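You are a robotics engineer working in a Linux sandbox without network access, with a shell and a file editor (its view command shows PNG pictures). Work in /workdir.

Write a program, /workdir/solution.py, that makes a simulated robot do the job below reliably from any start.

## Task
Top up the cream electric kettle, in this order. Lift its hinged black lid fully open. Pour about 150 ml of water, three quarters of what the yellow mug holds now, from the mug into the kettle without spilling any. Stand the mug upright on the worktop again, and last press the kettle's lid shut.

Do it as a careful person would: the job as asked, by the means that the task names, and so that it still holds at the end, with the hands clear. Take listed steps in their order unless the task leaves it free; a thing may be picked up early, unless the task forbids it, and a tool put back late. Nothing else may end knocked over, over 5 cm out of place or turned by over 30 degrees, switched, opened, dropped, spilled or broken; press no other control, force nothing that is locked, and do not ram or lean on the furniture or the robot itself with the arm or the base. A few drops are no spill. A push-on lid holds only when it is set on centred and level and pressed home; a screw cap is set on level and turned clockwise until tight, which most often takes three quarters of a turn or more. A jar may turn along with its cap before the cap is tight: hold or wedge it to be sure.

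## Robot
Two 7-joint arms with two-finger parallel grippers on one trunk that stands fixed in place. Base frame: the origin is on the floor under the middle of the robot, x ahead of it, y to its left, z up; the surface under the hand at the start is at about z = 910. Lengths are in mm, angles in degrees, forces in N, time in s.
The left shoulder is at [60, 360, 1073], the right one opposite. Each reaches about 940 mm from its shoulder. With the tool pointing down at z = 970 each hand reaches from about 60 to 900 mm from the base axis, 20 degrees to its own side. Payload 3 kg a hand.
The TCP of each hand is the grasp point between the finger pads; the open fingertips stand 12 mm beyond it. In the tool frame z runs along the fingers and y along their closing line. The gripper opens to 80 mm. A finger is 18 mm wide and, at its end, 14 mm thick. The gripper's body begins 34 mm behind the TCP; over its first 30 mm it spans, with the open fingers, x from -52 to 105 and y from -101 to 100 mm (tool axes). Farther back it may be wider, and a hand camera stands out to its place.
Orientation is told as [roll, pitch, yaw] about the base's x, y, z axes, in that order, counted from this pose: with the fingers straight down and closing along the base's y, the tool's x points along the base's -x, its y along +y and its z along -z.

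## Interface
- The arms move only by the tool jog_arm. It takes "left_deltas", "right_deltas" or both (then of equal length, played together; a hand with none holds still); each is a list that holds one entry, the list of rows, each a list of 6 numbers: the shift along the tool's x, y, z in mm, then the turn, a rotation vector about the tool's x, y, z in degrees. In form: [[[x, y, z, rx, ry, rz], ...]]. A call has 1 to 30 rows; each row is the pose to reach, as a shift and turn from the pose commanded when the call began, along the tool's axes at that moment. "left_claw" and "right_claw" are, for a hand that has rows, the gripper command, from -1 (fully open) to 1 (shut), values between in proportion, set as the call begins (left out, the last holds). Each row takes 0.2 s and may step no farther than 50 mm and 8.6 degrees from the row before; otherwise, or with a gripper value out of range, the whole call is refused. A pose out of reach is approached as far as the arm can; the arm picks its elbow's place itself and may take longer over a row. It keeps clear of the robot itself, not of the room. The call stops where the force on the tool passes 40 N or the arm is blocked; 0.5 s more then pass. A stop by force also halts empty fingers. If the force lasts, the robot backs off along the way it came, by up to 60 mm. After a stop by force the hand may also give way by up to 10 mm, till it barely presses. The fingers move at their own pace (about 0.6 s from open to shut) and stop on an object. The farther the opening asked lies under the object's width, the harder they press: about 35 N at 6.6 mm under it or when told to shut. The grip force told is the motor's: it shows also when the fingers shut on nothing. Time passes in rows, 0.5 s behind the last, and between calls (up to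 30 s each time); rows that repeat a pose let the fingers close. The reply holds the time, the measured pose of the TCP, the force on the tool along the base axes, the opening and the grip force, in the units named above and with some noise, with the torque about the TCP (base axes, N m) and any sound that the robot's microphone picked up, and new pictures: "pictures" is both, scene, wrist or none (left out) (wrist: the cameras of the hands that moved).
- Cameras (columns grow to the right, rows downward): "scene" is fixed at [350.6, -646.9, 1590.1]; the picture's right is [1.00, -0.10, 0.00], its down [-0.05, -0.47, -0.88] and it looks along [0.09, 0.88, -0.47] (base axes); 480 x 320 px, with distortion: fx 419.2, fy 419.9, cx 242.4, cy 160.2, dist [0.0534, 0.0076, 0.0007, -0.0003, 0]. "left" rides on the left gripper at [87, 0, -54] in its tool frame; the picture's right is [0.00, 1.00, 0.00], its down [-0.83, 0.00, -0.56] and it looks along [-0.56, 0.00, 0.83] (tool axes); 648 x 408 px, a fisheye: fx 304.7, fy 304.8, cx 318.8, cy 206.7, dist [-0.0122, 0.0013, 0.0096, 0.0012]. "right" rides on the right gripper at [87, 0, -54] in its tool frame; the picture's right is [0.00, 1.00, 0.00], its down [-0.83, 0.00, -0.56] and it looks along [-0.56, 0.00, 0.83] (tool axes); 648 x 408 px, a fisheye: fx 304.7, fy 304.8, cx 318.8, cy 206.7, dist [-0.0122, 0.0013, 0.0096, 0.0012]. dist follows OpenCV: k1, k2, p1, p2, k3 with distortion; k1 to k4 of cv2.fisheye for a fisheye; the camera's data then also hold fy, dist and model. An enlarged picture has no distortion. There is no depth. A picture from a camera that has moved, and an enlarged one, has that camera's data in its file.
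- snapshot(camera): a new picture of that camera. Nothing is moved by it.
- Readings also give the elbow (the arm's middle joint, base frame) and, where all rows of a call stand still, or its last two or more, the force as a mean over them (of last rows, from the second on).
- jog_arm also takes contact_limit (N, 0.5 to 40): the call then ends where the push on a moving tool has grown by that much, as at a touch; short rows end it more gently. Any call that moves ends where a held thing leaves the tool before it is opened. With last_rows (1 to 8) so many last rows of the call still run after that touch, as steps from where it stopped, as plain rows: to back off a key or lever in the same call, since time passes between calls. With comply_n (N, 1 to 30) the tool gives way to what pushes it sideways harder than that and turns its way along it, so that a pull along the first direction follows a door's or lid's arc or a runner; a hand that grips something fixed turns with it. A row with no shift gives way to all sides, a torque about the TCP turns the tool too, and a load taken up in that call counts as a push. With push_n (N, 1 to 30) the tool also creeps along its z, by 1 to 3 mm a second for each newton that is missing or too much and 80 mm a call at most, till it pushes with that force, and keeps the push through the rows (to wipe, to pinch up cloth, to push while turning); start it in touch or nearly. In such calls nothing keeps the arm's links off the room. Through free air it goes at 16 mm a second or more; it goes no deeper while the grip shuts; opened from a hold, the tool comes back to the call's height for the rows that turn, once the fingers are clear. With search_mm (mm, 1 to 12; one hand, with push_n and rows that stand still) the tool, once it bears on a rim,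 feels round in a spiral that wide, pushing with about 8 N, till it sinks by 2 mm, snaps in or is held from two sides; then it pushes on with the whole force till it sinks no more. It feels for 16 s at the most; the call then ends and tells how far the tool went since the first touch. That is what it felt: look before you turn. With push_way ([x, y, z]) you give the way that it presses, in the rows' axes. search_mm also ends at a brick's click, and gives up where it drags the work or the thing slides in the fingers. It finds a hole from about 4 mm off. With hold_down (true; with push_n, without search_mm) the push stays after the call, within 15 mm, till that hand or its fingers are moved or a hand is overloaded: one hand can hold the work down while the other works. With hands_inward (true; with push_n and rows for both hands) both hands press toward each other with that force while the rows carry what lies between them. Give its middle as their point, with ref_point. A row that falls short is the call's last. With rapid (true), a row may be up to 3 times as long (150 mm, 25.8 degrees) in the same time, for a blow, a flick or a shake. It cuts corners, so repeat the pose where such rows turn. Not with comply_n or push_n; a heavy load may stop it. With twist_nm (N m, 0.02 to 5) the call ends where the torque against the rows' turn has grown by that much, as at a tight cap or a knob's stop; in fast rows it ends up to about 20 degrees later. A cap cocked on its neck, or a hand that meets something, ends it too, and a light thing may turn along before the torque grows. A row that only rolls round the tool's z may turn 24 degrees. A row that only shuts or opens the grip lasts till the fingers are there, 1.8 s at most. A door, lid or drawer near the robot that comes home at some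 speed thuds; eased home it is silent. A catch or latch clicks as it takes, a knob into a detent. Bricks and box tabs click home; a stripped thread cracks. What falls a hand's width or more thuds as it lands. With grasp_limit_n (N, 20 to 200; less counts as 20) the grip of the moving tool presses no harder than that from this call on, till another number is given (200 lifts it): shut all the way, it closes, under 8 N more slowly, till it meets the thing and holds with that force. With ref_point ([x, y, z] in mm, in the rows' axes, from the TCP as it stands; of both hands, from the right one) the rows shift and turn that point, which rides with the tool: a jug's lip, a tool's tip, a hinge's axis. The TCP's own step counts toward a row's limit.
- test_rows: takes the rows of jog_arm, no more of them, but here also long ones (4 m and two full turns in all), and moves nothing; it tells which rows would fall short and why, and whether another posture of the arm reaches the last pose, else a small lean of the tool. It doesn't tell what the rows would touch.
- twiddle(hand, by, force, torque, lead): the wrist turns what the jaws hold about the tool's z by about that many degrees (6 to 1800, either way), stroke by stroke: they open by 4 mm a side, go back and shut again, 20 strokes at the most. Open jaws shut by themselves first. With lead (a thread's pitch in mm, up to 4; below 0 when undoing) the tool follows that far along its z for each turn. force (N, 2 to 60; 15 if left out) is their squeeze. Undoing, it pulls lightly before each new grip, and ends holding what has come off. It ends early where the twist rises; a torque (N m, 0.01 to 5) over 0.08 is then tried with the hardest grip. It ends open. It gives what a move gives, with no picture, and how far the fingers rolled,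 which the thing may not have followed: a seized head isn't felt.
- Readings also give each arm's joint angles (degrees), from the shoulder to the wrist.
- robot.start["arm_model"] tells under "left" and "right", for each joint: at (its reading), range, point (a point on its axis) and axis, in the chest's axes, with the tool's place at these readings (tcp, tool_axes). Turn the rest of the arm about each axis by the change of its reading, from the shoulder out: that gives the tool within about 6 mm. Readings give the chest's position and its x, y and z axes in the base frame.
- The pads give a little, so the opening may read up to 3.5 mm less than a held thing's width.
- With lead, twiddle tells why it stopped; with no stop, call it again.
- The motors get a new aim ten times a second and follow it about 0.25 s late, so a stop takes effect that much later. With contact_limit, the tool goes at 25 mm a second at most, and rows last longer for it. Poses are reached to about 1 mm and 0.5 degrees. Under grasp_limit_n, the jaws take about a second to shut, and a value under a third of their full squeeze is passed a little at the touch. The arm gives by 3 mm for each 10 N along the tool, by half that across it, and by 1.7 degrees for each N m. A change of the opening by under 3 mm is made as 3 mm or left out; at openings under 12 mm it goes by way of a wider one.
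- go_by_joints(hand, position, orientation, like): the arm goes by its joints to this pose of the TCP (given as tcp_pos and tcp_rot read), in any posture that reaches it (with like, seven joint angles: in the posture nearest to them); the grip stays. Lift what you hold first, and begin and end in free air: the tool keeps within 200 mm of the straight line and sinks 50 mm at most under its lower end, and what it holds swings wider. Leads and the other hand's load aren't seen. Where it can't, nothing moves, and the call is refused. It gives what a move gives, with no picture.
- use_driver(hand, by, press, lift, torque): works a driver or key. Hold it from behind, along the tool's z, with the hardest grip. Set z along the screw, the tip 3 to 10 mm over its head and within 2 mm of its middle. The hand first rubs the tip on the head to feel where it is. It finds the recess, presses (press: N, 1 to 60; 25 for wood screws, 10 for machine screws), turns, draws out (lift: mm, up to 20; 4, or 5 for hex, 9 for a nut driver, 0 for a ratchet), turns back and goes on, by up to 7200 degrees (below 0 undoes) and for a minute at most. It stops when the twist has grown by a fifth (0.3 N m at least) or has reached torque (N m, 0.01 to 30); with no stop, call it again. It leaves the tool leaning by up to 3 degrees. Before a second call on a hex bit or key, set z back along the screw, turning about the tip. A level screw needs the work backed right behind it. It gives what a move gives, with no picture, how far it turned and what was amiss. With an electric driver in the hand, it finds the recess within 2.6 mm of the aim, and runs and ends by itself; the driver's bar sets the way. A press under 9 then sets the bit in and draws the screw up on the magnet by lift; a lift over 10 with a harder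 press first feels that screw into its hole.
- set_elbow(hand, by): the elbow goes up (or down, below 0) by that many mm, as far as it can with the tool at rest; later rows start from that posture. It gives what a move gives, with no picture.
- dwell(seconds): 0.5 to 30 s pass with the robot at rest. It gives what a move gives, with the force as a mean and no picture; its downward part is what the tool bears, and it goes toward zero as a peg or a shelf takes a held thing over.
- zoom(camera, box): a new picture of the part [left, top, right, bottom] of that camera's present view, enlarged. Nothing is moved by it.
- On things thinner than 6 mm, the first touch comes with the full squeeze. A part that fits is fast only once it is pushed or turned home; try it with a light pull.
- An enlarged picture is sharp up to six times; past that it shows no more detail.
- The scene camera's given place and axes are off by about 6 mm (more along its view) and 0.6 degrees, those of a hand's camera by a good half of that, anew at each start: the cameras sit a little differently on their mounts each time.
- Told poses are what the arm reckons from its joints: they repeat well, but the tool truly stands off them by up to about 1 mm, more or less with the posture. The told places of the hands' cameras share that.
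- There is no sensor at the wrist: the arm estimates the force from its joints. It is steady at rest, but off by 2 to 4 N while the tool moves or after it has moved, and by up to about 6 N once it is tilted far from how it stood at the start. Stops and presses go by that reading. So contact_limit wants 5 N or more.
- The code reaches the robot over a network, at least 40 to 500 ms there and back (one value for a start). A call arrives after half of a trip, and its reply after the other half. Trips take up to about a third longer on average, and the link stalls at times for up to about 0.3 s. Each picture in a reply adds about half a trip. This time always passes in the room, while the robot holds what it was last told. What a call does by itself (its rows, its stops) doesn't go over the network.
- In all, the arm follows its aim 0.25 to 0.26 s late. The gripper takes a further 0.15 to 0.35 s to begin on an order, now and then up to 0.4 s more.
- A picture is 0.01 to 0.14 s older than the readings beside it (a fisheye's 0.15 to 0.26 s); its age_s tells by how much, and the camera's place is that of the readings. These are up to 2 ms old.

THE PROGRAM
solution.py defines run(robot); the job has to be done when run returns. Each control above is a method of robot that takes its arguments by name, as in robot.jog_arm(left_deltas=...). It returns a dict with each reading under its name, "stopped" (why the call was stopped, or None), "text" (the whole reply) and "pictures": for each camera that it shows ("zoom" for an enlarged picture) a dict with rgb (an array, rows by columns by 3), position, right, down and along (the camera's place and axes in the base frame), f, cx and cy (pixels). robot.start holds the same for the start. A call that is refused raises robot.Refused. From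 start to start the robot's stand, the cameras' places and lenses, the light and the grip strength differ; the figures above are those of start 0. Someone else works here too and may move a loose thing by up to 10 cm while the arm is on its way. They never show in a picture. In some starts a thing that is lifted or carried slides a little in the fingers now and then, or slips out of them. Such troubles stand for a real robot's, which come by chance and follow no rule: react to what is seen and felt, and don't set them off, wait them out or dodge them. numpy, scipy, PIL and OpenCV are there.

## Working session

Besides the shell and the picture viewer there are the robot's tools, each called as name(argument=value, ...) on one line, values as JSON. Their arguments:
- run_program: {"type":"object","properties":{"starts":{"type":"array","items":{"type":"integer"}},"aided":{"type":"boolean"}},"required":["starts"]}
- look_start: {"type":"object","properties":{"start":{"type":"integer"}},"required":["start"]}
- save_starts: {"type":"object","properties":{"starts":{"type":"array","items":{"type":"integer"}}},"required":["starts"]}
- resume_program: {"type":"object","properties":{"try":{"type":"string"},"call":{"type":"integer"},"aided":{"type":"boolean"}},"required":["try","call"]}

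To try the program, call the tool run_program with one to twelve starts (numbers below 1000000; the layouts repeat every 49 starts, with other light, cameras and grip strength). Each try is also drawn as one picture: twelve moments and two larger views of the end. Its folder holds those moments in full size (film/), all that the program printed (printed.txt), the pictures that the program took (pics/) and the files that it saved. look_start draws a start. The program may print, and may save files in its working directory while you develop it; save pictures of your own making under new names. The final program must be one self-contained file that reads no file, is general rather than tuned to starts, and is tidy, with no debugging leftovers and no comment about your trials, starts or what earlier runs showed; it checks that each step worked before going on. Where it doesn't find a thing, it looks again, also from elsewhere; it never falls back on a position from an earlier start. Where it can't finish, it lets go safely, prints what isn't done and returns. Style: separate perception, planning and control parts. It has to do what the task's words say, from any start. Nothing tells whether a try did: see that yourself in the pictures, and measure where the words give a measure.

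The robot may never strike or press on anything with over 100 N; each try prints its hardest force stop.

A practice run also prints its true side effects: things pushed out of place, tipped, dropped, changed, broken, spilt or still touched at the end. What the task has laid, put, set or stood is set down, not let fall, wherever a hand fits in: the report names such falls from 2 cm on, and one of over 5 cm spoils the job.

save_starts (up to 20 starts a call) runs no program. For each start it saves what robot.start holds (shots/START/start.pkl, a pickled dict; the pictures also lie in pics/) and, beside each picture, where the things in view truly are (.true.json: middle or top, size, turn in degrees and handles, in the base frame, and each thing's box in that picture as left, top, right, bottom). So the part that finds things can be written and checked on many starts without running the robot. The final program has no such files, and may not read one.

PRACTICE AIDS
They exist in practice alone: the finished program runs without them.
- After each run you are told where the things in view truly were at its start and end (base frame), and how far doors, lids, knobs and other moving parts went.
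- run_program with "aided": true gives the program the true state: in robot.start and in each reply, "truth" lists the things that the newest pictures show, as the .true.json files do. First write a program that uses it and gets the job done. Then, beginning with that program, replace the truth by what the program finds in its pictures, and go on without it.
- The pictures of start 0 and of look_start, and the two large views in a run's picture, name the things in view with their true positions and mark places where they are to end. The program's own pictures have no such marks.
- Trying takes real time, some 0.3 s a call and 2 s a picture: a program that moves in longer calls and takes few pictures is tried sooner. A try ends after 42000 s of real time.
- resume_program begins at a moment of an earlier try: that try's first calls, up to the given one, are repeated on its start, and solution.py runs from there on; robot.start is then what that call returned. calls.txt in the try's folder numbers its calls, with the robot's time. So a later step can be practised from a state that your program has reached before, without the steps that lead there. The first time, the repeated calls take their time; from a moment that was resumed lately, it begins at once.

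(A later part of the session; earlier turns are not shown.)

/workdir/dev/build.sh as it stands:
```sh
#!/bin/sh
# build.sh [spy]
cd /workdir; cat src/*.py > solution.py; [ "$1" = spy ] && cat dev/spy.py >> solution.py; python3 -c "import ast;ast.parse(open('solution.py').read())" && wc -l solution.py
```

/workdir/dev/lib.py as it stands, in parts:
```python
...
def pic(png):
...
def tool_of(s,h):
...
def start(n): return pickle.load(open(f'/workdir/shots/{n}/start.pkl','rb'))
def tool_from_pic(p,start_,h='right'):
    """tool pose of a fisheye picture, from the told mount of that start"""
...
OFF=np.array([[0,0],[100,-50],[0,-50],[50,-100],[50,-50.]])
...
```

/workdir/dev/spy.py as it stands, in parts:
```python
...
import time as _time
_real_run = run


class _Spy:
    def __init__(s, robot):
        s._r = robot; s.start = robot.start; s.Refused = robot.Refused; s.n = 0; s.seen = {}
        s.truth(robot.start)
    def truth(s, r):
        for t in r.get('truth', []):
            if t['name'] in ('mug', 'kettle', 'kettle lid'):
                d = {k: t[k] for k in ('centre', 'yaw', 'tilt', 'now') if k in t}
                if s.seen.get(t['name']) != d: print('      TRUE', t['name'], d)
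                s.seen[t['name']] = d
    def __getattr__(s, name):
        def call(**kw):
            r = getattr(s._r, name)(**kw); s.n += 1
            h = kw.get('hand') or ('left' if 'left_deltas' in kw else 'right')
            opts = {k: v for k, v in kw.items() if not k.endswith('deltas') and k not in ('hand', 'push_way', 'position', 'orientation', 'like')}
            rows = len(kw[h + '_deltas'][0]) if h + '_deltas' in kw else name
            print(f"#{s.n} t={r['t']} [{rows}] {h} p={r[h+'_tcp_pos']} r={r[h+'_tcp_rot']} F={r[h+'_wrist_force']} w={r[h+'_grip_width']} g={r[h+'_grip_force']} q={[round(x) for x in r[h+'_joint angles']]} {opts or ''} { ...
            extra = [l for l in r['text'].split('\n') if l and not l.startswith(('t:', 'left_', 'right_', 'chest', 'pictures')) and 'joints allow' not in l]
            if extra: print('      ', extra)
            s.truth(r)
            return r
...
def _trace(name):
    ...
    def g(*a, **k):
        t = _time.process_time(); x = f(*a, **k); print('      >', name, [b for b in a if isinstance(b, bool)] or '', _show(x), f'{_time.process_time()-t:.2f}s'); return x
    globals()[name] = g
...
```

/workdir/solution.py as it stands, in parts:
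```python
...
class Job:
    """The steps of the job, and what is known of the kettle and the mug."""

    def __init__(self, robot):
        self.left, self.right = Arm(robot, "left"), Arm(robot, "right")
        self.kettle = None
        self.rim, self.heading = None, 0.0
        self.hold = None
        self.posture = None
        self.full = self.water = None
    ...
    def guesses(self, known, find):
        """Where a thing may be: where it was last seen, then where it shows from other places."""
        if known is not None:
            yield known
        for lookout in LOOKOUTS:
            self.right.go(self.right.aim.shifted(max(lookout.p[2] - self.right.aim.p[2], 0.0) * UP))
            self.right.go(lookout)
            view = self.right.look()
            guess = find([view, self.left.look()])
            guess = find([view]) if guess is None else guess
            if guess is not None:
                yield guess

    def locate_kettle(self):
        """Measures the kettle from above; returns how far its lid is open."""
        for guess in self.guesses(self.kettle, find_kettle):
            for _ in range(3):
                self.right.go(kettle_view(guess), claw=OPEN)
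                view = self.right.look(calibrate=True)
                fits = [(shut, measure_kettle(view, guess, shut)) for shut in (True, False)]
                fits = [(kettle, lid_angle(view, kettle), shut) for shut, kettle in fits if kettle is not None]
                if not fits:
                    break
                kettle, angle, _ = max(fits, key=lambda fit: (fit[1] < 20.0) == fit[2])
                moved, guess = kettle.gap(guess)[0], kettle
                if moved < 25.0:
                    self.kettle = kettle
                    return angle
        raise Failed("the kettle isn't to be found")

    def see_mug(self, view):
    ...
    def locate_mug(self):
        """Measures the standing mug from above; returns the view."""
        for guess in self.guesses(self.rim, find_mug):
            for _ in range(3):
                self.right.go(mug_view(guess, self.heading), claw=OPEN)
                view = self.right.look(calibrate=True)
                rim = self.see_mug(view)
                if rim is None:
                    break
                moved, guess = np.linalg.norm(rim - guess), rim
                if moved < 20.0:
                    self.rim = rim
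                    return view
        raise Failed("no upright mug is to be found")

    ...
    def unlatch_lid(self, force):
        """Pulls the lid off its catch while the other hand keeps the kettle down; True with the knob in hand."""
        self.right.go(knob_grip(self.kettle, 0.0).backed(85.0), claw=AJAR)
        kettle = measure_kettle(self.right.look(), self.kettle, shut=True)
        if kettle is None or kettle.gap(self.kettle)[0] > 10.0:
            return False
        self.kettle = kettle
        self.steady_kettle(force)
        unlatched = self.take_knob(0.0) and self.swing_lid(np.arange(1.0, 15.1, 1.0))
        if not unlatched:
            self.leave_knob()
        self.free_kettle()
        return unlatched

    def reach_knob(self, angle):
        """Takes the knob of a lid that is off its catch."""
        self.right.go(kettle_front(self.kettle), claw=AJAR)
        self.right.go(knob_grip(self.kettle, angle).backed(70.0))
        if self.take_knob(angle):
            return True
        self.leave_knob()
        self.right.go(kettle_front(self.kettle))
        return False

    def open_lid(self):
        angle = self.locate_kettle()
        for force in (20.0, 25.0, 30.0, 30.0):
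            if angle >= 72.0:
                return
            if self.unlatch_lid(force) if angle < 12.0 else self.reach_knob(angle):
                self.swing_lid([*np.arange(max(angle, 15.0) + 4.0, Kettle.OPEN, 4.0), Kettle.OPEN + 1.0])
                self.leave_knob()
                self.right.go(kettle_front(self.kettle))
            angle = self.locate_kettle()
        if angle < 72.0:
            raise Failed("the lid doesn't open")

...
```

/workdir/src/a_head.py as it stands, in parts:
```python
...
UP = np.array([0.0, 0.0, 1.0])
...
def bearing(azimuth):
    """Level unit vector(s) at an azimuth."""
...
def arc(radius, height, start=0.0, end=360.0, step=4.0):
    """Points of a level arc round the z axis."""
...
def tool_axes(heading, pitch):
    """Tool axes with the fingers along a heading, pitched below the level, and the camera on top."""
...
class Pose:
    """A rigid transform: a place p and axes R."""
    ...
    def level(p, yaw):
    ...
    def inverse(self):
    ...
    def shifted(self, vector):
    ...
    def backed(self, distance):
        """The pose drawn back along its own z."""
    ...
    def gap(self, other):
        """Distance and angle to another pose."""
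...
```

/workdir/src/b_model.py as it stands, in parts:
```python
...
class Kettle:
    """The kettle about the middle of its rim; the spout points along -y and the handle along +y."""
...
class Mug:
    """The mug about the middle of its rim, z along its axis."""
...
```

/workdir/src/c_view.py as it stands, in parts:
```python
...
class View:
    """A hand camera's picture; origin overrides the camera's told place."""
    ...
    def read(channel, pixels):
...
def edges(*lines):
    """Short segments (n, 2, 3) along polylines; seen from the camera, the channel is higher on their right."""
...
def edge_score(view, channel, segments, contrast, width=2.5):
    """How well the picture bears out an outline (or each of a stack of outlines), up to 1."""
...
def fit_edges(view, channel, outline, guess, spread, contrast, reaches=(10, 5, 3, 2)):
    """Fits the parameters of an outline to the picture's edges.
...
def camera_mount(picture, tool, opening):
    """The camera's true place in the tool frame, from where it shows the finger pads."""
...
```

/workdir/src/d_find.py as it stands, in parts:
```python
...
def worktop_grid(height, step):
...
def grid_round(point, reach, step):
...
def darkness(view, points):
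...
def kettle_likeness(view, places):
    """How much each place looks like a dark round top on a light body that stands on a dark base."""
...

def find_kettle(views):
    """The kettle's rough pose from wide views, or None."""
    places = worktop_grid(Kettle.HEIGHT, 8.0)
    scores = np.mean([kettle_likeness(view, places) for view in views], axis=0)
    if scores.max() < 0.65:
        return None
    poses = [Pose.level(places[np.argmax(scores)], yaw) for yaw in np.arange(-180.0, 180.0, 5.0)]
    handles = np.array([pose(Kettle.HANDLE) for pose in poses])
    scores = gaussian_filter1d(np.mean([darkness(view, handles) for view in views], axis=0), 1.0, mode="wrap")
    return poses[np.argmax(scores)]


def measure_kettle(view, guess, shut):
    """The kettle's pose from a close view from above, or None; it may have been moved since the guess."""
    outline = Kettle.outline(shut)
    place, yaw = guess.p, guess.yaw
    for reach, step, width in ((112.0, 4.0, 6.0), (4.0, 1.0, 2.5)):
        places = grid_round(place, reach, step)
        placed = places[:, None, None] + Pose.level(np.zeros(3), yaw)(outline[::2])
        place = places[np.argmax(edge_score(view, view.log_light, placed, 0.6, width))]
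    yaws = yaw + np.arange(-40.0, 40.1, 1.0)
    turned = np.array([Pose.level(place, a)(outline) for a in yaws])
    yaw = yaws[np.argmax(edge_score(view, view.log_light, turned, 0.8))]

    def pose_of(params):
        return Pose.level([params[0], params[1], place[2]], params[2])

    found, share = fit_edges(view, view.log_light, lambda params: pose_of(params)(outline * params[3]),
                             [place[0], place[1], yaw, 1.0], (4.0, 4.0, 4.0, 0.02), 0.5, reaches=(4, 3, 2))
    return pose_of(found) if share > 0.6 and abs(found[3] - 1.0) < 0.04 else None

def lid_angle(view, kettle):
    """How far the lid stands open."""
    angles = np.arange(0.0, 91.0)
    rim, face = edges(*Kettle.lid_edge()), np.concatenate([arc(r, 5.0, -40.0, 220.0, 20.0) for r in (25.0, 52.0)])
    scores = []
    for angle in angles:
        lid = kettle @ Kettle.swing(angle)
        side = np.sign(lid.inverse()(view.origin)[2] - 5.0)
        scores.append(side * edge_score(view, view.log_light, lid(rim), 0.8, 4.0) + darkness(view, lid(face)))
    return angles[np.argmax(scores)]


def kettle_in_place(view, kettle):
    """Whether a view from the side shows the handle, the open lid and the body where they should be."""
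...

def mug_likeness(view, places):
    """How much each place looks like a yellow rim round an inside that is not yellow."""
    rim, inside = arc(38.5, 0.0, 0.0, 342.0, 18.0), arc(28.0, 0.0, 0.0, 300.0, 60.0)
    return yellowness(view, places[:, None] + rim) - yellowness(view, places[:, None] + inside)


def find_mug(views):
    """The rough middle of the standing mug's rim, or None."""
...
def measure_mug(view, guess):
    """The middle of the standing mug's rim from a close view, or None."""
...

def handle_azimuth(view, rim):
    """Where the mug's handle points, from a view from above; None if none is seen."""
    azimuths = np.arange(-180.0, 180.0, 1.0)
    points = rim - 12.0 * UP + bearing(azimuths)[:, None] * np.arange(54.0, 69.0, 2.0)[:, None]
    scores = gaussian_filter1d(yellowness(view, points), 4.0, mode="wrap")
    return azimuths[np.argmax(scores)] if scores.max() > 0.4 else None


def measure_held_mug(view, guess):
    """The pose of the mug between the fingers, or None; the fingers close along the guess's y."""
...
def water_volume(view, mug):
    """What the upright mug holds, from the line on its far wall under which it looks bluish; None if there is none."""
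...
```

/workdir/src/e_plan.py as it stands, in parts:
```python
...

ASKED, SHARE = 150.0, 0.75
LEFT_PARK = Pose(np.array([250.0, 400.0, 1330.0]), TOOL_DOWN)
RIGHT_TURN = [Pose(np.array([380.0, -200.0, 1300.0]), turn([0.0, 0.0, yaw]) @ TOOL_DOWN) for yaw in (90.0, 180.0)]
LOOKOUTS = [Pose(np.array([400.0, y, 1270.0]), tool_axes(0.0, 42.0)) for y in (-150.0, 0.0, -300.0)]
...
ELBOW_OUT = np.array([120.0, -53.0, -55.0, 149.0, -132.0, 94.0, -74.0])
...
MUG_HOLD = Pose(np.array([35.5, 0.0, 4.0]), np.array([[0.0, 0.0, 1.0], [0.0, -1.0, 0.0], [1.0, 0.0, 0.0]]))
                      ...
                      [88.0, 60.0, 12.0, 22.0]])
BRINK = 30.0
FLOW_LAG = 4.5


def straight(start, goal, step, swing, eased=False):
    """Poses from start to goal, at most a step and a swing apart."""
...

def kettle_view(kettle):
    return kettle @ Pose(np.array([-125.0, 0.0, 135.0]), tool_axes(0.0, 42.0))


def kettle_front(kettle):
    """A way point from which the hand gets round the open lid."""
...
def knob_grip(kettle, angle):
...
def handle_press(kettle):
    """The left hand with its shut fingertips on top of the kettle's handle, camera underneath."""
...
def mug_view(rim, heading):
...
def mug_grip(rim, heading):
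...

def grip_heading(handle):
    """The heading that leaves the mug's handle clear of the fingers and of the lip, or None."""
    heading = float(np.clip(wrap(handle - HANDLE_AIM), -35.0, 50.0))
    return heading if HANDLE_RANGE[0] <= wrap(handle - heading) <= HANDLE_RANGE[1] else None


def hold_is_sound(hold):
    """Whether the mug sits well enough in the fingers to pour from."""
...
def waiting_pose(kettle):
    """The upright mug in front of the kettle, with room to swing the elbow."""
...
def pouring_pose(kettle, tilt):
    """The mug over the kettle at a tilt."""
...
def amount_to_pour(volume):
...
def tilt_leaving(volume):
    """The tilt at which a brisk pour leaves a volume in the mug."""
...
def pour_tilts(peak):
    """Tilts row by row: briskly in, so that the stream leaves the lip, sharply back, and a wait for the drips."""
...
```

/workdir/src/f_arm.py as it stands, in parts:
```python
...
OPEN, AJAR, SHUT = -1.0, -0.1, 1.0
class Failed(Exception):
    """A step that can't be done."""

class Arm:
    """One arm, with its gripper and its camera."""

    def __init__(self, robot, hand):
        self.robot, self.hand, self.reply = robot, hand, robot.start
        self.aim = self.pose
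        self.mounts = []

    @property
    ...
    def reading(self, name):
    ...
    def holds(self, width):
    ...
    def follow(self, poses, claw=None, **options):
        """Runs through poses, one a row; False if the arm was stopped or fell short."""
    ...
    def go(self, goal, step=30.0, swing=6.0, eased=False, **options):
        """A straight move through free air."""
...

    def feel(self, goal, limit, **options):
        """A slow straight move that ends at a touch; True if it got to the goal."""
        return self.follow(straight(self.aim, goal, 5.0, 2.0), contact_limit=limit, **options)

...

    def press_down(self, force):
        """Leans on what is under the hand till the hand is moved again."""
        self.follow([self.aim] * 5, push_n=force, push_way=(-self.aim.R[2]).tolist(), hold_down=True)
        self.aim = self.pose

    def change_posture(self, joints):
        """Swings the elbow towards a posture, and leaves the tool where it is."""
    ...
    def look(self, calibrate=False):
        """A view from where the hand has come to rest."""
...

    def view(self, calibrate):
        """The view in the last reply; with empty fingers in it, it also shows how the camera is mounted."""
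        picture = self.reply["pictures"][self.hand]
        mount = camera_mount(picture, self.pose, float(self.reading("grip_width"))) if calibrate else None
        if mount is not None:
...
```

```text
truly, at the end (base frame, mm): kettle lid middle [621.0, -84.0, 1125.0], turned to -0.0 degrees (shut 0.0, open 82.0); mug middle [399.0, 64.0, 956.0], turned -60.0 degrees; kettle middle [621.0, -56.0, 1024.0], turned 90.0 degrees; kettle base middle [620.0, -88.0, 921.0], turned 90.0 degrees; teaspoon middle [370.0, -110.0, 917.0], turned 80.0 degrees; kettle switch middle [717.0, -31.0, 948.0], turned to 0.0 degrees (shut 0.0, open 14.0); kettle base socket switch middle [891.0, 30.0, 1163.0], turned to 10.0 degrees (shut -10.0, open 10.0); toaster lever middle [601.0, -450.0, 1036.0], slid to -0.0 (shut 0.0, open 76.0); kettle base plug middle [894.0, 30.0, 1100.0], turned -90.0 degrees; saucepan lid middle [458.0, 633.0, 1035.0], turned -60.0 degrees
truly, parts that move: kettle lid turns from 0 (shut) to 82 (open) degrees: -0 at the start, -0 to 81.8 on the way, -0 at the end; toaster lever slides from 0 (shut) to 76 (open) mm: -0 at the start, -0 to -0 on the way, -0 at the end; kettle switch turns from 0 (shut) to 14 (open) degrees: 0 at the start, 0 to 0 on the way, 0 at the end; kettle base socket switch turns from -10 (shut) to 10 (open) degrees: 10 at the start, 10 to 10 on the way, 10 at the end; toaster socket switch turns from -10 (shut) to 10 (open) degrees: 10 at the start, 10 to 10 on the way, 10 at the end; toaster cancel button slides from 0 (shut) to 2 (open) mm: -0 at the start, -0 to -0 on the way, -0 at the end; cooker oven dial turns from 0 (shut) to 260 (open) degrees: 0 at the start, 0 to 0 on the way, 0 at the end; cooker front right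 knob turns from 180 (shut) to 0 (open) degrees: 180 at the start, 180 to 180 on the way, 180 at the end
-48, 44, -115] {'pictures': 'wrist'} 
      > camera_mount  [ 86.4   0.9 -50.9] 0.11s
      > measure_kettle [True] None 0.09s
      > measure_kettle [False] Pose([ 621.2  -88.2 1122. ], [0.  0.  0.4]) 0.08s
      > lid_angle  80.0 0.02s
#30 t=69.4 [3] right p=[465.4, -29.3, 1237.0] r=[-0.5, 50.0, 175.2] F=[3.4, -0.6, 0.5] w=44.0 g=0.1 q=[46, -23, 1, 130, -52, 50, -100] {'right_claw': -0.1} 
#31 t=73.0 [14] right p=[567.2, 29.5, 1217.9] r=[77.3, 0.0, -128.7] F=[2.1, 0.3, 0.4] w=44.0 g=0.1 q=[49, 14, 8, 98, -78, 91, -158]  
#32 t=76.7 [15] right p=[620.4, -13.1, 1202.8] r=[77.3, 0.1, -128.7] F=[1.0, 0.8, -0.1] w=44.0 g=0.0 q=[44, 14, 5, 100, -80, 83, -157] {'contact_limit': 10.0} 
#33 t=79.8 [5] right p=[620.3, -13.1, 1201.9] r=[77.1, 0.1, -128.8] F=[0.6, 1.7, -1.4] w=23.0 g=38.0 q=[44, 14, 5, 100, -80, 83, -157] {'right_claw': 1.0} 
      TRUE kettle lid {'centre': [620.0, -35.0, 1182.0], 'now': 81.4}
      TRUE kettle {'centre': [620.0, -56.0, 1024.0], 'yaw': 90.0, 'tilt': 0}
#34 t=84.3 [19] right p=[621.2, -97.2, 1158.6] r=[9.8, 48.4, -161.8] F=[4.6, -0.9, 1.9] w=22.7 g=38.6 q=[29, -6, -6, 127, -54, 18, -124]  
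      TRUE kettle lid {'centre': [620.0, -84.0, 1132.0], 'now': 7.1}
      TRUE kettle {'centre': [621.0, -57.0, 1024.0], 'yaw': 91.0, 'tilt': 0}
#35 t=86.2 [6] right p=[621.1, -100.8, 1149.4] r=[-6.3, 50.7, -174.1] F=[5.6, 1.0, 11.3] w=22.7 g=38.7 q=[28, -5, -8, 130, -53, 6, -119] {'contact_limit': 20.0} 
       ['heard: click']
      TRUE kettle lid {'centre': [621.0, -84.0, 1125.0], 'now': -0.0}
      TRUE kettle {'centre': [621.0, -56.0, 1024.0], 'yaw': 90.0, 'tilt': 0}
#36 t=89.5 [5] right p=[620.9, -100.5, 1148.3] r=[-6.4, 50.8, -174.2] F=[2.2, -0.2, 0.5] w=43.7 g=0.0 q=[28, -5, -8, 130, -53, 6, -118] {'right_claw': -0.1} 
#37 t=91.2 [5] right p=[569.0, -114.5, 1186.3] r=[-6.3, 50.7, -174.1] F=[2.8, -0.6, -0.7] w=43.7 g=0.1 q=[31, -17, -8, 138, -47, 12, -125]  
#38 t=92.7 [4] right p=[496.4, -88.9, 1256.3] r=[-0.2, 48.0, -179.6] F=[3.0, 1.1, 0.0] w=79.7 g=0.0 q=[34, -28, 2, 134, -41, 40, -119] {'right_claw': -1.0} 
#39 t=93.6 [1] right p=[495.9, -89.1, 1256.8] r=[-0.2, 48.0, -179.6] F=[2.9, 0.9, 0.5] w=79.7 g=0.1 q=[34, -28, 2, 134, -41, 40, -120] {'pictures': 'wrist'} 
      > camera_mount  [ 86.5   1.  -50.9] 0.13s
      > measure_kettle [True] Pose([ 622.  -88. 1122.], [0.  0.  1.7]) 0.09s
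      > measure_kettle [False] Pose([ 623.5  -84.6 1122. ], [ 0.   0.  -0.2]) 0.11s
      > lid_angle  0.0 0.02s
      > lid_angle  0.0 0.02s
WALL 242

start 13: the program ran to its end; ended at 97 s after 39 calls; force stops 0; side effects: none; picture: runs/009_start13/film.png
truly, at the start (base frame, mm): kettle lid middle [669.0, -135.0, 1125.0], turned to -0.0 degrees (shut 0.0, open 82.0); mug middle [449.0, 14.0, 956.0], turned -60.0 degrees; kettle middle [670.0, -107.0, 1024.0], turned 90.0 degrees; cooker side unit worktop top [638.0, -1250.0, 910.0], turned -90.0 degrees; cooker hood high fan button middle [486.0, 255.0, 1683.0], slid to -0.0 (shut 0.0, open 2.0); cooker hood low fan button middle [486.0, 290.0, 1683.0], slid to -0.0 (shut 0.0, open 2.0); cooker hood light button middle [486.0, 340.0, 1683.0], slid to -0.0 (shut 0.0, open 2.0); toaster lever middle [651.0, -500.0, 1036.0], slid to -0.0 (shut 0.0, open 76.0)
truly, at the end (base frame, mm): kettle lid middle [668.0, -133.0, 1125.0], turned to -0.0 degrees (shut 0.0, open 82.0); mug middle [449.0, 14.0, 956.0], turned -60.0 degrees; kettle middle [669.0, -105.0, 1024.0], turned 89.0 degrees; cooker side unit worktop top [638.0, -1250.0, 910.0], turned -90.0 degrees; kettle base middle [670.0, -138.0, 921.0], turned 90.0 degrees; teaspoon middle [420.0, -160.0, 917.0], turned 80.0 degrees; kettle switch middle [766.0, -82.0, 948.0], turned to 0.0 degrees (shut 0.0, open 14.0); kettle base socket switch middle [941.0, -20.0, 1163.0], turned to 10.0 degrees (shut -10.0, open 10.0); cooker hood light button middle [486.0, 340.0, 1683.0], slid to -0.0 (shut 0.0, open 2.0); kettle base plug middle [944.0, -20.0, 1100.0], turned -90.0 degrees; toaster lever middle [651.0, -500.0, 1036.0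], slid to -0.0 (shut 0.0, open 76.0); cooker hood low fan button middle [486.0, 290.0, 1683.0], slid to -0.0 (shut 0.0, open 2.0); saucepan lid middle [508.0, 583.0, 1035.0], turned -60.0 degrees; cooker hood high fan button middle [486.0, 255.0, 1683.0], slid to -0.0 (shut 0.0, open 2.0)
truly, parts that move: kettle lid turns from 0 (shut) to 82 (open) degrees: -0 at the start, -0 to 82 on the way, -0 at the end; cooker hood high fan button slides from 0 (shut) to 2 (open) mm: -0 at the start, -0 to -0 on the way, -0 at the end; cooker hood low fan button slides from 0 (shut) to 2 (open) mm: -0 at the start, -0 to -0 on the way, -0 at the end; cooker hood light button slides from 0 (shut) to 2 (open) mm: -0 at the start, -0 to -0 on the way, -0 at the end; toaster lever slides from 0 (shut) to 76 (open) mm: -0 at the start, -0 to -0 on the way, -0 at the end; kettle switch turns from 0 (shut) to 14 (open) degrees: 0 at the start, 0 to 0 on the way, 0 at the end; kettle base socket switch turns from -10 (shut) to 10 (open) degrees: 10 at the start, 10 to 10 on the way, 10 at the end; toaster socket switch turns from -10 (shut) to 10 (open) degrees: 10 at the start, 10 to 10 on the way, 10 at the end
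': -1.0} 
#29 t=71.2 [1] right p=[546.5, -136.1, 1257.6] r=[-0.2, 48.3, 179.6] F=[1.5, 0.8, 0.2] w=79.9 g=0.0 q=[47, -26, -17, 131, -50, 39, -120] {'pictures': 'wrist'} 
      > camera_mount  [ 82.9  -2.1 -49.7] 0.13s
      > measure_kettle [True] None 0.11s
      > measure_kettle [False] Pose([ 671.6 -136.6 1122. ], [ 0.   0.  -0.5]) 0.10s
      > lid_angle  80.0 0.02s
#30 t=73.2 [3] right p=[517.5, -75.8, 1236.4] r=[0.1, 49.8, 174.3] F=[2.0, -2.7, -0.5] w=43.9 g=0.0 q=[47, -22, -7, 130, -54, 46, -104] {'right_claw': -0.1} 
#31 t=76.9 [14] right p=[619.8, -18.6, 1216.6] r=[77.0, -0.5, -129.9] F=[1.4, -1.2, 0.6] w=43.9 g=0.1 q=[49, 13, -1, 99, -78, 84, -159]  
#32 t=80.7 [15] right p=[672.3, -63.5, 1201.3] r=[77.0, -0.4, -129.8] F=[2.1, 0.1, 0.5] w=43.9 g=0.1 q=[44, 15, -4, 99, -81, 76, -159] {'contact_limit': 10.0} 
#33 t=83.0 [5] right p=[672.1, -63.1, 1202.3] r=[77.1, -0.4, -129.8] F=[2.4, 0.0, 3.0] w=23.1 g=25.7 q=[44, 15, -4, 99, -81, 76, -159] {'right_claw': 1.0} 
      TRUE kettle lid {'centre': [669.0, -84.0, 1182.0], 'now': 81.4}
#34 t=87.6 [19] right p=[671.3, -147.3, 1156.9] r=[10.2, 48.1, -163.0] F=[2.2, 0.3, 4.8] w=23.1 g=26.1 q=[28, -1, -12, 123, -48, 14, -134]  
      TRUE kettle lid {'centre': [669.0, -133.0, 1130.0], 'now': 5.3}
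      TRUE kettle {'centre': [669.0, -105.0, 1024.0], 'yaw': 90.0, 'tilt': 0}
#35 t=89.6 [6] right p=[670.8, -149.9, 1149.3] r=[-6.0, 50.8, -175.2] F=[5.0, 3.0, 14.5] w=23.1 g=25.6 q=[27, 0, -12, 127, -37, 3, -136] {'contact_limit': 20.0} 
       ['heard: click']
      TRUE kettle lid {'centre': [668.0, -133.0, 1125.0], 'now': -0.0}
      TRUE kettle {'centre': [669.0, -105.0, 1024.0], 'yaw': 89.0, 'tilt': 0}
#36 t=92.7 [5] right p=[670.8, -149.9, 1149.2] r=[-6.3, 50.7, -175.4] F=[1.7, -0.4, 1.4] w=43.9 g=0.1 q=[27, 0, -12, 127, -37, 3, -136] {'right_claw': -0.1} 
#37 t=94.5 [5] right p=[618.4, -163.7, 1186.1] r=[-6.1, 50.2, -175.2] F=[3.1, 0.9, -0.1] w=43.9 g=0.1 q=[28, -12, -12, 135, -35, 8, -140]  
#38 t=96.1 [4] right p=[546.6, -135.9, 1256.8] r=[0.1, 47.9, 179.3] F=[2.0, -1.6, 0.2] w=79.9 g=0.1 q=[27, -24, 0, 132, -39, 34, -127] {'right_claw': -1.0} 
#39 t=97.0 [1] right p=[546.6, -135.5, 1256.9] r=[0.1, 48.0, 179.4] F=[2.3, -1.1, 0.7] w=79.9 g=0.1 q=[27, -24, 0, 132, -39, 34, -127] {'pictures': 'wrist'} 
      > camera_mount  [ 82.9  -2.1 -49.6] 0.14s
      > measure_kettle [True] Pose([ 669.9 -136.6 1122. ], [0.  0.  0.1]) 0.08s
      > measure_kettle [False] None 0.09s
      > lid_angle  0.0 0.02s
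WALL 300
```

```bash
cd /workdir/src && python3 - <<'EOF'
s=open('d_find.py').read()
a=s.index('def find_kettle');b=s.index('def lid_angle')
s=s[:a]+'''def find_kettle(views):
    """The rough middle of the kettle's rim from wide views, or None."""
    places = worktop_grid(Kettle.HEIGHT, 8.0)
    scores = np.mean([kettle_likeness(view, places) for view in views], axis=0)
    return places[np.argmax(scores)] if scores.max() > 0.65 else None


def measure_kettle(view, guess, shut):
    """The kettle's pose from a close view from above, or None; it may have been moved since the guess."""
    ring = edges(arc(60.0, 5.0, step=8.0) if shut else arc(56.5, 0.0, step=8.0))
    place = guess
    for reach, step, width in ((112.0, 4.0, 6.0), (4.0, 1.0, 2.5)):
        places = grid_round(place, reach, step)
        place = places[np.argmax(edge_score(view, view.log_light, places[:, None, None] + ring, 0.6, width))]
    outline = Kettle.outline(shut)
    poses = [Pose.level(place, yaw) for yaw in np.arange(-180.0, 180.0, 1.5)]
    scores = edge_score(view, view.log_light, np.array([pose(outline) for pose in poses]), 0.8)
    scores += 0.2 * darkness(view, np.array([pose(Kettle.HANDLE[:2]) for pose in poses]))
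    yaw = poses[np.argmax(scores)].yaw

    def pose_of(params):
        return Pose.level([params[0], params[1], place[2]], params[2])

    found, share = fit_edges(view, view.log_light, lambda params: pose_of(params)(outline * params[3]),
                             [place[0], place[1], yaw, 1.0], (4.0, 4.0, 4.0, 0.02), 0.5, reaches=(4, 3, 2))
    return pose_of(found) if share > 0.6 and abs(found[3] - 1.0) < 0.04 else None


'''+s[b:]
s=s.replace('''def mug_likeness(''','''def see_kettle(view, guess):
    """The kettle's pose and its lid's angle, or None."""
    for shut in (True, False):
        kettle = measure_kettle(view, guess, shut)
        if kettle is not None:
            angle = lid_angle(view, kettle)
            if not shut or angle < 30.0:
                return kettle, angle
    return None


def mug_likeness(''',1)
s=s.replace('''def handle_azimuth(''','''def see_mug(view):
    rough = find_mug([view])
    return None if rough is None else measure_mug(view, rough)


def handle_azimuth(''',1)
open('d_find.py','w').write(s)
s=open('e_plan.py').read()
s=s.replace('''def kettle_view(kettle):
    return kettle @ Pose(np.array([-125.0, 0.0, 135.0]), tool_axes(0.0, 42.0))
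''','''def kettle_view(place):
    return Pose(place + [-125.0, 0.0, 135.0], tool_axes(0.0, 42.0))
''')
open('e_plan.py','w').write(s)
s=open('f_arm.py').read()
s=s.replace('''class Arm:''','''class Dropped(Failed):
    """The mug has left the fingers."""


class Arm:''')
s=s.replace("def view(self, calibrate):","def view(self, calibrate=False):")
open('f_arm.py','w').write(s)
EOF
cat > g_job.py <<'EOF'
class Job:
    """The steps of the job, and what is known of the kettle and the mug."""

    def __init__(self, robot):
        self.left, self.right = Arm(robot, "left"), Arm(robot, "right")
        self.kettle_place = self.kettle = None
        self.rim, self.heading = None, 0.0
        self.hold = None
        self.home_joints = None
        self.full = self.water = None

    # ---- looking ----

    def survey(self):
        views = [self.left.view(), self.right.view(calibrate=True)]
        self.kettle_place, self.rim = find_kettle(views), find_mug(views)
        self.left.go(Pose(np.array([280.0, self.left.aim.p[1], LEFT_PARK.p[2]]), LEFT_PARK.R))
        self.left.go(LEFT_PARK)
        for pose in RIGHT_TURN:
            self.right.go(pose, swing=8.0)

    def guesses(self, known, find):
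        """Where a thing may be: where it was last seen, then where it shows from other places."""
        if known is not None:
            yield known
        for lookout in LOOKOUTS:
            self.right.go(self.right.aim.shifted(max(lookout.p[2] - self.right.aim.p[2], 0.0) * UP))
            self.right.go(lookout)
            view = self.right.look()
            guess = find([view, self.left.look()])
            guess = find([view]) if guess is None else guess
            if guess is not None:
                yield guess

    def locate_kettle(self):
        """Measures the kettle from above; returns how far its lid is open."""
        for guess in self.guesses(self.kettle_place, find_kettle):
            for _ in range(3):
                self.right.go(kettle_view(guess), claw=OPEN)
                seen = see_kettle(self.right.look(calibrate=True), guess)
                if seen is None or abs(seen[0].yaw) > KETTLE_YAW_RANGE:
                    break
                moved, guess = np.linalg.norm(seen[0].p - guess), seen[0].p
                if moved < 25.0:
                    self.kettle_place, self.kettle = guess, seen[0]
                    return seen[1]
        raise Failed("the kettle isn't to be seen standing so that the hands get at it")

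    def locate_mug(self):
        """Measures the standing mug and its water from above; returns where its handle points."""
        for guess in self.guesses(self.rim, find_mug):
            for _ in range(3):
                self.right.go(mug_view(guess, self.heading), claw=OPEN)
                view = self.right.look(calibrate=True)
                rim = see_mug(view)
                if rim is None:
                    break
                moved, guess = np.linalg.norm(rim - guess), rim
                handle = handle_azimuth(view, rim)
                if moved < 20.0 and handle is not None:
                    self.rim = rim
                    self.gauge(view, Pose.level(rim, 0.0))
                    return handle
        raise Failed("no upright mug is to be found")

    def gauge(self, view, mug):
        volume = water_volume(view, mug)
        if volume is not None:
            self.water = volume
            self.full = volume if self.full is None else self.full

    def see_hold(self, view):
        """Measures how the mug sits in the fingers; False if it doesn't show there."""
        mug = measure_held_mug(view, self.right.pose @ (MUG_HOLD if self.hold is None else self.hold))
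        if mug is not None:
            self.hold = self.right.pose.inverse() @ mug
        return mug is not None

    # ---- the lid ----

    def take_knob(self, angle):
        self.right.feel([knob_grip(self.kettle, angle)], 10.0)
        self.right.grip(SHUT)
        return self.right.holds(Kettle.KNOB_WIDTH)

    def leave_knob(self):
        self.right.grip(AJAR)
        self.right.go(self.right.aim.backed(70.0), step=15.0)

    def swing_lid(self, angles):
        arrived = self.right.follow([knob_grip(self.kettle, angle) for angle in angles])
        return arrived and self.right.holds(Kettle.KNOB_WIDTH)

    def steady_kettle(self, force):
        press = handle_press(self.kettle)
        self.left.go(press.shifted(self.kettle.R @ [0.0, 60.0, 60.0]), swing=8.0, claw=SHUT)
        self.left.go(press.shifted(20.0 * UP), step=15.0)
        if not self.left.feel([press.shifted(-10.0 * UP)], 6.0):
            self.left.press_down(force)

    def free_kettle(self):
        self.left.follow(straight(self.left.aim, self.left.aim.shifted(self.kettle.R @ [0.0, 10.0, 40.0]), 10.0, 2.0))
        self.left.go(self.left.aim.shifted(self.kettle.R @ [0.0, 55.0, 30.0]))
        self.left.go(LEFT_PARK, swing=8.0)

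    def unlatch_lid(self, force):
        """Pulls the lid off its catch while the other hand keeps the kettle down; True with the knob in hand."""
        self.right.go(knob_grip(self.kettle, 0.0).backed(85.0), claw=AJAR)
        kettle = measure_kettle(self.right.look(), self.kettle.p, shut=True)
        if kettle is None or max(kettle.gap(self.kettle)) > 10.0:
            return False
        self.kettle = kettle
        self.steady_kettle(force)
        unlatched = self.take_knob(0.0) and self.swing_lid(np.arange(1.0, 15.1, 1.0))
        if not unlatched:
            self.leave_knob()
        self.free_kettle()
        return unlatched

    def reach_knob(self, angle):
        """Takes the knob of a lid that is off its catch."""
        self.right.go(kettle_front(self.kettle), claw=AJAR)
        self.right.go(knob_grip(self.kettle, angle).backed(70.0))
        if self.take_knob(angle):
            return True
        self.leave_knob()
        self.right.go(kettle_front(self.kettle))
        return False

    def open_lid(self):
        angle = self.locate_kettle()
        for force in (20.0, 25.0, 30.0, 30.0):
            if angle >= LID_OPEN:
                break
            if self.unlatch_lid(force) if angle < LID_DOWN else self.reach_knob(angle):
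                self.swing_lid([*np.arange(max(angle, 15.0) + 4.0, Kettle.OPEN, 4.0), Kettle.OPEN + 1.0])
                self.leave_knob()
                self.right.go(kettle_front(self.kettle))
            angle = self.locate_kettle()
        if angle < LID_OPEN:
            raise Failed("the lid doesn't open")

    def shut_lid(self):
        angle = self.locate_kettle()
        for force in (20.0, 30.0, 38.0):
            angle = Kettle.OPEN if angle >= LID_OPEN else angle
            clicked = False
            if self.reach_knob(angle):
                if angle < LID_DOWN or self.swing_lid([*np.arange(angle - 4.0, 8.0, -4.0), 7.0]):
                    self.right.feel([knob_grip(self.kettle, -force / 5.0)], force)
                    clicked = "click" in self.right.reply["text"]
                self.leave_knob()
            angle = self.locate_kettle()
            if clicked and angle < LID_DOWN:
                return
        raise Failed("the lid wasn't heard to latch")

    # ---- the mug ----

    def take_mug(self):
        """Grips the standing mug; False if it has to be looked for afresh."""
        heading = grip_heading(self.locate_mug())
        if heading is None:
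            raise Failed("the mug's handle is in the way of the fingers or of the water")
        self.heading = heading
        self.right.go(mug_standoff(self.rim, heading))
        rim = see_mug(self.right.look())
        if rim is None or np.linalg.norm(rim - self.rim) > 6.0:
            self.rim = self.rim if rim is None else rim
            self.right.go(self.right.aim.shifted(70.0 * UP))
            return False
        across = bearing(heading + 90.0)
        self.rim = self.rim + across * (across @ (rim - self.rim))
        grip = mug_grip(self.rim, heading)
        self.right.feel([grip.backed(30.0), grip], 8.0, pictures="wrist")
        if self.see_hold(self.right.view()) and abs(self.hold.p[2] - MUG_HOLD.p[2]) < 7.0:
            self.right.grip(SHUT, pictures="wrist")
            if self.right.holds(Mug.WIDTH) and self.see_hold(self.right.view()):
                self.rim = self.right.pose(self.hold.p)
                return True
        self.leave_mug()
        return False

    def leave_mug(self):
        self.hold = None
        self.right.grip(OPEN)
        self.right.go(self.right.aim.backed(30.0), step=8.0)
        self.right.go(self.right.aim.backed(45.0).shifted(20.0 * UP), step=15.0)

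    def carry(self, poses, **options):
        """Takes the mug through poses of its own."""
        arrived = self.right.follow([pose @ self.hold.inverse() for pose in poses], **options)
        if not self.right.holds(Mug.WIDTH):
            raise Dropped("the mug slipped out of the fingers")
        if not arrived:
            raise Failed(f"the mug didn't get where it should: {self.right.reply['stopped'] or 'out of reach'}")

    def carry_to(self, goal):
        """A smooth straight move of the mug; returns the view at its end, by which the hold is checked."""
        self.carry(straight(self.right.aim @ self.hold, goal, 36.0, 7.0, eased=True), pictures="wrist")
        view = self.right.view()
        self.see_hold(view)
        return view

    def swing_elbow(self, joints):
        self.right.change_posture((self.right.reading("joint angles") + joints) / 2.0)
        self.right.change_posture(joints)

    def shortfall(self):
        """How much is still to be poured."""
        return amount_to_pour(self.full) - (self.full - self.water)

    def tip_mug(self):
        """One pour from above the kettle, if the mug still sits well in the fingers at the brink."""
        self.carry([pouring_pose(self.kettle, tilt) for tilt in LEAD_IN[1:]], pictures="wrist")
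        if self.see_hold(self.right.view()) and hold_is_sound(self.hold):
            left = self.water - self.shortfall()
            self.carry([pouring_pose(self.kettle, tilt) for tilt in pour_tilts(tilt_leaving(left))])
            self.water = left
        self.carry([pouring_pose(self.kettle, tilt) for tilt in LEAD_IN[-2::-1]])
        view = self.right.look()
        if self.see_hold(view):
            self.gauge(view, self.right.pose @ self.hold)

    def pour_from_hand(self):
        """Lifts the mug and pours; False if the kettle isn't as it was last seen."""
        view = self.carry_to(Pose.level(self.rim + LIFT * UP, self.heading))
        if not kettle_in_place(view, self.kettle):
            return False
        if hold_is_sound(self.hold):
            self.carry_to(waiting_pose(self.kettle))
            self.home_joints = self.right.reading("joint angles")
            self.swing_elbow(ELBOW_OUT)
            self.carry_to(pouring_pose(self.kettle, 0.0))
            for _ in range(2):
                if self.shortfall() > TOLERANCE and hold_is_sound(self.hold):
                    self.tip_mug()
        return True

    def stand_mug(self):
        """Sets the mug down where it was taken from, and lets go."""
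        if self.home_joints is not None:
            self.carry_to(waiting_pose(self.kettle))
            self.swing_elbow(self.home_joints)
            self.home_joints = None
            self.carry_to(Pose.level(self.rim + LIFT * UP, self.heading))
        self.carry_to(Pose.level(self.rim + 20.0 * UP, self.heading))
        self.right.feel([Pose.level(self.rim - 2.0 * UP, self.heading) @ self.hold.inverse()], 7.0)
        self.leave_mug()

    def pour(self):
        for _ in range(6):
            if not self.take_mug():
                continue
            if self.full is None:
                self.full = self.water = ASKED / SHARE
            try:
                kettle_stayed = self.pour_from_hand()
                self.stand_mug()
            except Dropped as trouble:
                print(f"Trouble: {trouble}.")
                self.let_go()
                kettle_stayed = False
            self.locate_mug()
            if self.shortfall() <= TOLERANCE:
                self.right.go(kettle_front(self.kettle))
                return
            if not kettle_stayed:
                self.right.go(kettle_view(self.kettle_place))
                self.open_lid()
        raise Failed("the mug couldn't be held well enough to pour")

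    def let_go(self):
        """Opens the right hand and draws it back."""
        self.hold = None
        self.right.grip(OPEN)
        self.right.feel([self.right.aim.backed(70.0).shifted(20.0 * UP)], 15.0)
        if self.home_joints is not None:
            self.right.go(waiting_pose(self.kettle) @ MUG_HOLD.inverse())
            self.swing_elbow(self.home_joints)
            self.home_joints = None
EOF
python3 - <<'EOF'
s=open('/workdir/src/f_arm.py').read()
a=s.index('    def feel');b=s.index('    def press_down')
s=s[:a]+'''    def feel(self, goals, limit, **options):
        """Slow straight moves that end at a touch; True if they got to the last goal."""
        legs = [straight(start, goal, 5.0, 2.0) for start, goal in zip([self.aim, *goals], goals)]
        return self.follow(sum(legs, []), contact_limit=limit, **options)

    def grip(self, claw, **options):
        self.follow([self.aim] * 5, claw, **options)

'''+s[b:]
open('/workdir/src/f_arm.py','w').write(s)
s=open('/workdir/src/e_plan.py').read()
s=s.replace("ASKED, SHARE = 150.0, 0.75\n","ASKED, SHARE, TOLERANCE = 150.0, 0.75, 20.0\nKETTLE_YAW_RANGE = 40.0\nLID_DOWN, LID_OPEN = 12.0, 74.0\nLIFT = 120.0\n")
s=s.replace("BRINK = 30.0\n","BRINK = 30.0\nLEAD_IN = np.linspace(0.0, BRINK, 11)\n")
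s=s.replace('''def grip_heading(''','''def mug_standoff(rim, heading):
    return mug_grip(rim, heading).backed(75.0).shifted(20.0 * UP)


def grip_heading(''')
open('/workdir/src/e_plan.py','w').write(s)
s=open('/workdir/dev/spy.py').read()
s=s.replace("_real_run = run\n","_real_run = run\n_log = open('log.txt', 'w', buffering=1)\n\n\ndef _p(*a):\n    print(*a, file=_log)\n").replace("print('      TRUE'","_p('      TRUE'").replace('print(f"#','_p(f"#').replace("print('      ', extra)","_p('      ', extra)").replace("print('      >'","_p('      >'")
open('/workdir/dev/spy.py','w').write(s)
EOF
cat > z_run.py <<'EOF'


def run(robot):
    job = Job(robot)
    job.survey()
    job.open_lid()
    job.pour()
    job.shut_lid()
    print(f"Done: {job.full - job.water:.0f} ml of {job.full:.0f} ml poured.")
EOF
cd ../dev && ./build.sh spy && cat > t_k2.py <<'EOF'
from lib import *
np.set_printoptions(suppress=True,linewidth=200,precision=1)
g=np.random.default_rng(0)
for n in (1,3,4,6,7,8,9,10,12,13):
    run=f'009_start{n}';s=start(n);m=camera_mount(s['pictures']['right'],tool_of(s,'right'),80);K=np.r_[np.array([620,-38.])+OFF[n%5],1122];o=[]
    for f in sorted(glob.glob(f'../runs/{run}/pics/*_right.png'))[1:]:
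        p=pic(f);t=tool_from_pic(p,s);v=View(p,t(m))
        if t.p[2]<1150: continue
        r=see_kettle(v,K+[*g.uniform(-70,70,2),0]);o.append(None if r is None else np.r_[(r[0].p-K)[:2],r[0].yaw,r[1]])
    print(n,*o)
EOF
python3 t_k2.py; grep -h -A1 -E "^#(11|12|15|16) " ../runs/009_start{1,3,10,13}/printed.txt | cut -c1-150
```

```text
998 solution.py
1 [-1.2 -0.8  1.5  0. ] [-1.1 -1.6  0.9  0. ] [-0.1 -1.3  1.5 81. ] [-0.1 -1.1  1.7 80. ] [ 0.6 -0.6  2.7  0. ]
3 [2.7 1.1 1.5 0. ] [2.  0.7 1.1 1. ] [ 3.2  0.8  1.  81. ] [ 2.9  0.7  1.  81. ] [3.1 1.3 2.4 0. ]
4 [-0.6 -0.7  1.5  0. ] [-0.4 -0.7  0.5  0. ] [-0.5  0.6  0.7 80. ] [-0.4  0.4  0.5 81. ] [0.  0.5 1.5 0. ]
6 [-1.7 -1.3  1.4  0. ] [  -1.1   -1.7 -171.1    0. ] [-1.2 -1.2  1.3 80. ] [-1.3 -1.   1.4 80. ] [-0.8 -0.7  2.4  0. ]
7 [0.2 1.7 2.  0. ] [-0.6  1.1  1.   0. ] [ 0.8  1.5  1.9 81. ] [ 0.8  1.5  1.8 81. ] [3.  1.4 3.4 0. ]
8 [-0.4 -1.1  1.6  0. ] [-0.2 -1.9  1.   0. ] [ 0.9 -0.8  0.7 80. ] [ 0.6 -1.   1.3 80. ] [ 0.9 -0.2  2.3  0. ]
9 [-0.5 -0.1  1.   0. ] [-0.2 -0.3  0.7  0. ] [-0.7  1.1  0.8 80. ] [-0.8  0.9  0.6 80. ] [-0.6  1.5  1.2  0. ]
10 [0.7 1.2 2.  0. ] [0.7 0.7 1.  0. ] [ 1.2  0.6  2.1 81. ] [ 1.   0.6  2.1 81. ] [2.5 0.6 3.3 0. ]
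12 [ 1.9 -0.   1.1  0. ] [ 1.4 -0.   0.5  0. ] [ 2.1  0.   0.4 81. ] [ 2.2 -0.   0.4 80. ] [3.  0.3 1.7 0. ]
13 [ 1.8 -1.2  0.5  0. ] [ 1.7 -1.1 -0.1  1. ] [ 2.4  0.4 -0.4 80. ] [ 2.   0.5 -0.5 80. ] [0.5 0.3 0.1 0. ]
#11 t=24.8 [5] left p=[719.1, 2.4, 1131.2] r=[0.3, -55.2, -89.3] F=[0.8, 0.3, -0.4] w=0.0 g=16.4 q=[152, -45, -113, 89, 13, 45, -76] {'contact_limit':
       ["stopped in row 4 (left hand): the force on the tool changed by as much as was asked; the commanded pose now lies on the row's line, as far al
#12 t=26.4 [5] left p=[718.9, 2.3, 1131.0] r=[0.6, -55.4, -89.4] F=[-0.3, 0.7, 20.3] w=0.0 g=16.0 q=[152, -45, -113, 89, 13, 44, -76] {'push_n': 20.0,
#13 t=30.6 [18] right p=[719.4, -100.6, 1148.4] r=[0.0, 50.1, -169.3] F=[-1.6, 0.8, 0.0] w=44.0 g=0.1 q=[36, 10, -17, 114, -31, 8, -142] {'contact_lim
--
#15 t=36.2 [15] right p=[719.6, -92.9, 1167.7] r=[21.1, 45.5, -153.6] F=[1.6, 1.2, 2.6] w=23.0 g=23.3 q=[40, 10, -19, 108, -44, 22, -140]  
      TRUE kettle lid {'centre': [720.0, -83.0, 1139.0], 'now': 14.4}
--
#16 t=37.6 [4] left p=[718.7, 17.6, 1151.2] r=[-0.3, -55.0, -88.8] F=[0.6, 2.4, -2.3] w=0.0 g=16.7 q=[149, -44, -112, 88, 13, 48, -75]  
      TRUE kettle lid {'centre': [720.0, -83.0, 1139.0], 'now': 14.1}
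--
#11 t=27.9 [5] left p=[669.3, -46.5, 1131.7] r=[0.1, -55.2, -89.1] F=[2.1, 0.3, 0.6] w=0.0 g=32.5 q=[154, -37, -114, 97, 22, 38, -78] {'contact_limit'
       ["stopped in row 4 (left hand): the force on the tool changed by as much as was asked; the commanded pose now lies on the row's line, as far al
#12 t=29.7 [5] left p=[669.2, -46.5, 1131.5] r=[0.8, -55.6, -89.6] F=[1.3, 0.6, 18.4] w=0.0 g=32.6 q=[154, -38, -114, 97, 22, 38, -78] {'push_n': 20.0
#13 t=34.0 [17] right p=[669.8, -150.0, 1148.7] r=[0.2, 49.8, -169.0] F=[-0.7, -4.4, 2.0] w=44.0 g=0.0 q=[38, 0, -23, 126, -39, 6, -139] {'contact_lim
--
#15 t=40.2 [15] right p=[670.6, -142.4, 1167.1] r=[21.5, 45.3, -153.2] F=[1.0, -5.6, -2.3] w=22.8 g=42.2 q=[39, -1, -20, 121, -52, 21, -136]  
      TRUE kettle lid {'centre': [670.0, -133.0, 1138.0], 'now': 13.3}
#16 t=41.9 [4] left p=[668.5, -32.3, 1152.0] r=[0.1, -55.1, -89.1] F=[1.0, 0.2, -0.8] w=0.0 g=32.1 q=[151, -36, -112, 97, 22, 41, -77]  
#17 t=43.1 [2] left p=[667.9, 16.9, 1183.0] r=[0.2, -55.2, -89.2] F=[-1.0, -1.2, -0.4] w=0.0 g=32.6 q=[141, -32, -108, 98, 26, 47, -79]  
--
#11 t=28.9 [5] left p=[618.8, 52.4, 1131.6] r=[-0.2, -54.9, -88.7] F=[0.1, -1.1, 3.0] w=0.0 g=22.8 q=[125, -29, -96, 115, 32, 41, -88] {'contact_limit
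       ["stopped in row 4 (left hand): the force on the tool changed by as much as was asked; the commanded pose now lies on the row's line, as far al
#12 t=30.9 [5] left p=[618.6, 52.3, 1131.4] r=[0.3, -55.1, -89.1] F=[-1.6, -1.2, 18.7] w=0.0 g=23.2 q=[125, -30, -96, 115, 32, 41, -88] {'push_n': 20.
#13 t=35.5 [18] right p=[619.6, -51.4, 1148.6] r=[-0.3, 50.0, -169.2] F=[2.3, -0.9, 1.3] w=44.1 g=0.1 q=[35, -2, -9, 124, -55, 14, -116] {'contact_lim
--
#15 t=41.9 [15] right p=[619.7, -43.5, 1167.0] r=[21.3, 45.3, -153.5] F=[2.8, -3.6, 0.0] w=22.8 g=30.0 q=[38, -1, -6, 119, -56, 31, -124]  
      TRUE kettle lid {'centre': [620.0, -33.0, 1139.0], 'now': 13.9}
#16 t=43.7 [4] left p=[618.5, 67.6, 1154.3] r=[-0.1, -54.8, -88.8] F=[0.6, -1.8, -1.2] w=0.0 g=23.3 q=[120, -28, -92, 114, 31, 44, -87]  
#17 t=45.1 [2] left p=[617.8, 117.0, 1184.0] r=[-0.1, -54.8, -88.8] F=[1.1, -0.7, -0.6] w=0.0 g=23.3 q=[108, -27, -86, 114, 31, 51, -87]  
--
#11 t=27.5 [5] left p=[671.5, -48.0, 1131.5] r=[-0.5, -55.0, -89.7] F=[-1.2, 2.2, 1.3] w=0.0 g=20.6 q=[147, -59, -97, 96, -16, 39, -56] {'contact_limi
       ["stopped in row 4 (left hand): the force on the tool changed by as much as was asked; the commanded pose now lies on the row's line, as far al
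#12 t=29.3 [5] left p=[671.3, -47.9, 1131.3] r=[0.5, -55.6, -90.3] F=[-1.0, 0.6, 20.9] w=0.0 g=20.0 q=[147, -59, -97, 96, -16, 38, -56] {'push_n': 20.
#13 t=33.5 [17] right p=[670.5, -151.1, 1149.3] r=[-0.2, 50.3, -170.4] F=[0.4, -0.4, 4.9] w=44.2 g=0.9 q=[34, 0, -19, 126, -42, 6, -134] {'contact_lim
--
#15 t=39.4 [15] right p=[671.6, -143.1, 1167.8] r=[21.3, 45.5, -154.2] F=[2.8, -3.1, 0.4] w=23.1 g=26.3 q=[36, -1, -16, 120, -52, 21, -135]  
      TRUE kettle lid {'centre': [670.0, -133.0, 1137.0], 'now': 12.5}
--
#16 t=41.0 [4] left p=[671.5, -32.7, 1151.4] r=[-0.3, -55.0, -89.8] F=[0.5, 1.9, 0.7] w=0.0 g=20.3 q=[145, -58, -95, 96, -16, 41, -55]  
      TRUE kettle lid {'centre': [670.0, -133.0, 1137.0], 'now': 12.4}
```

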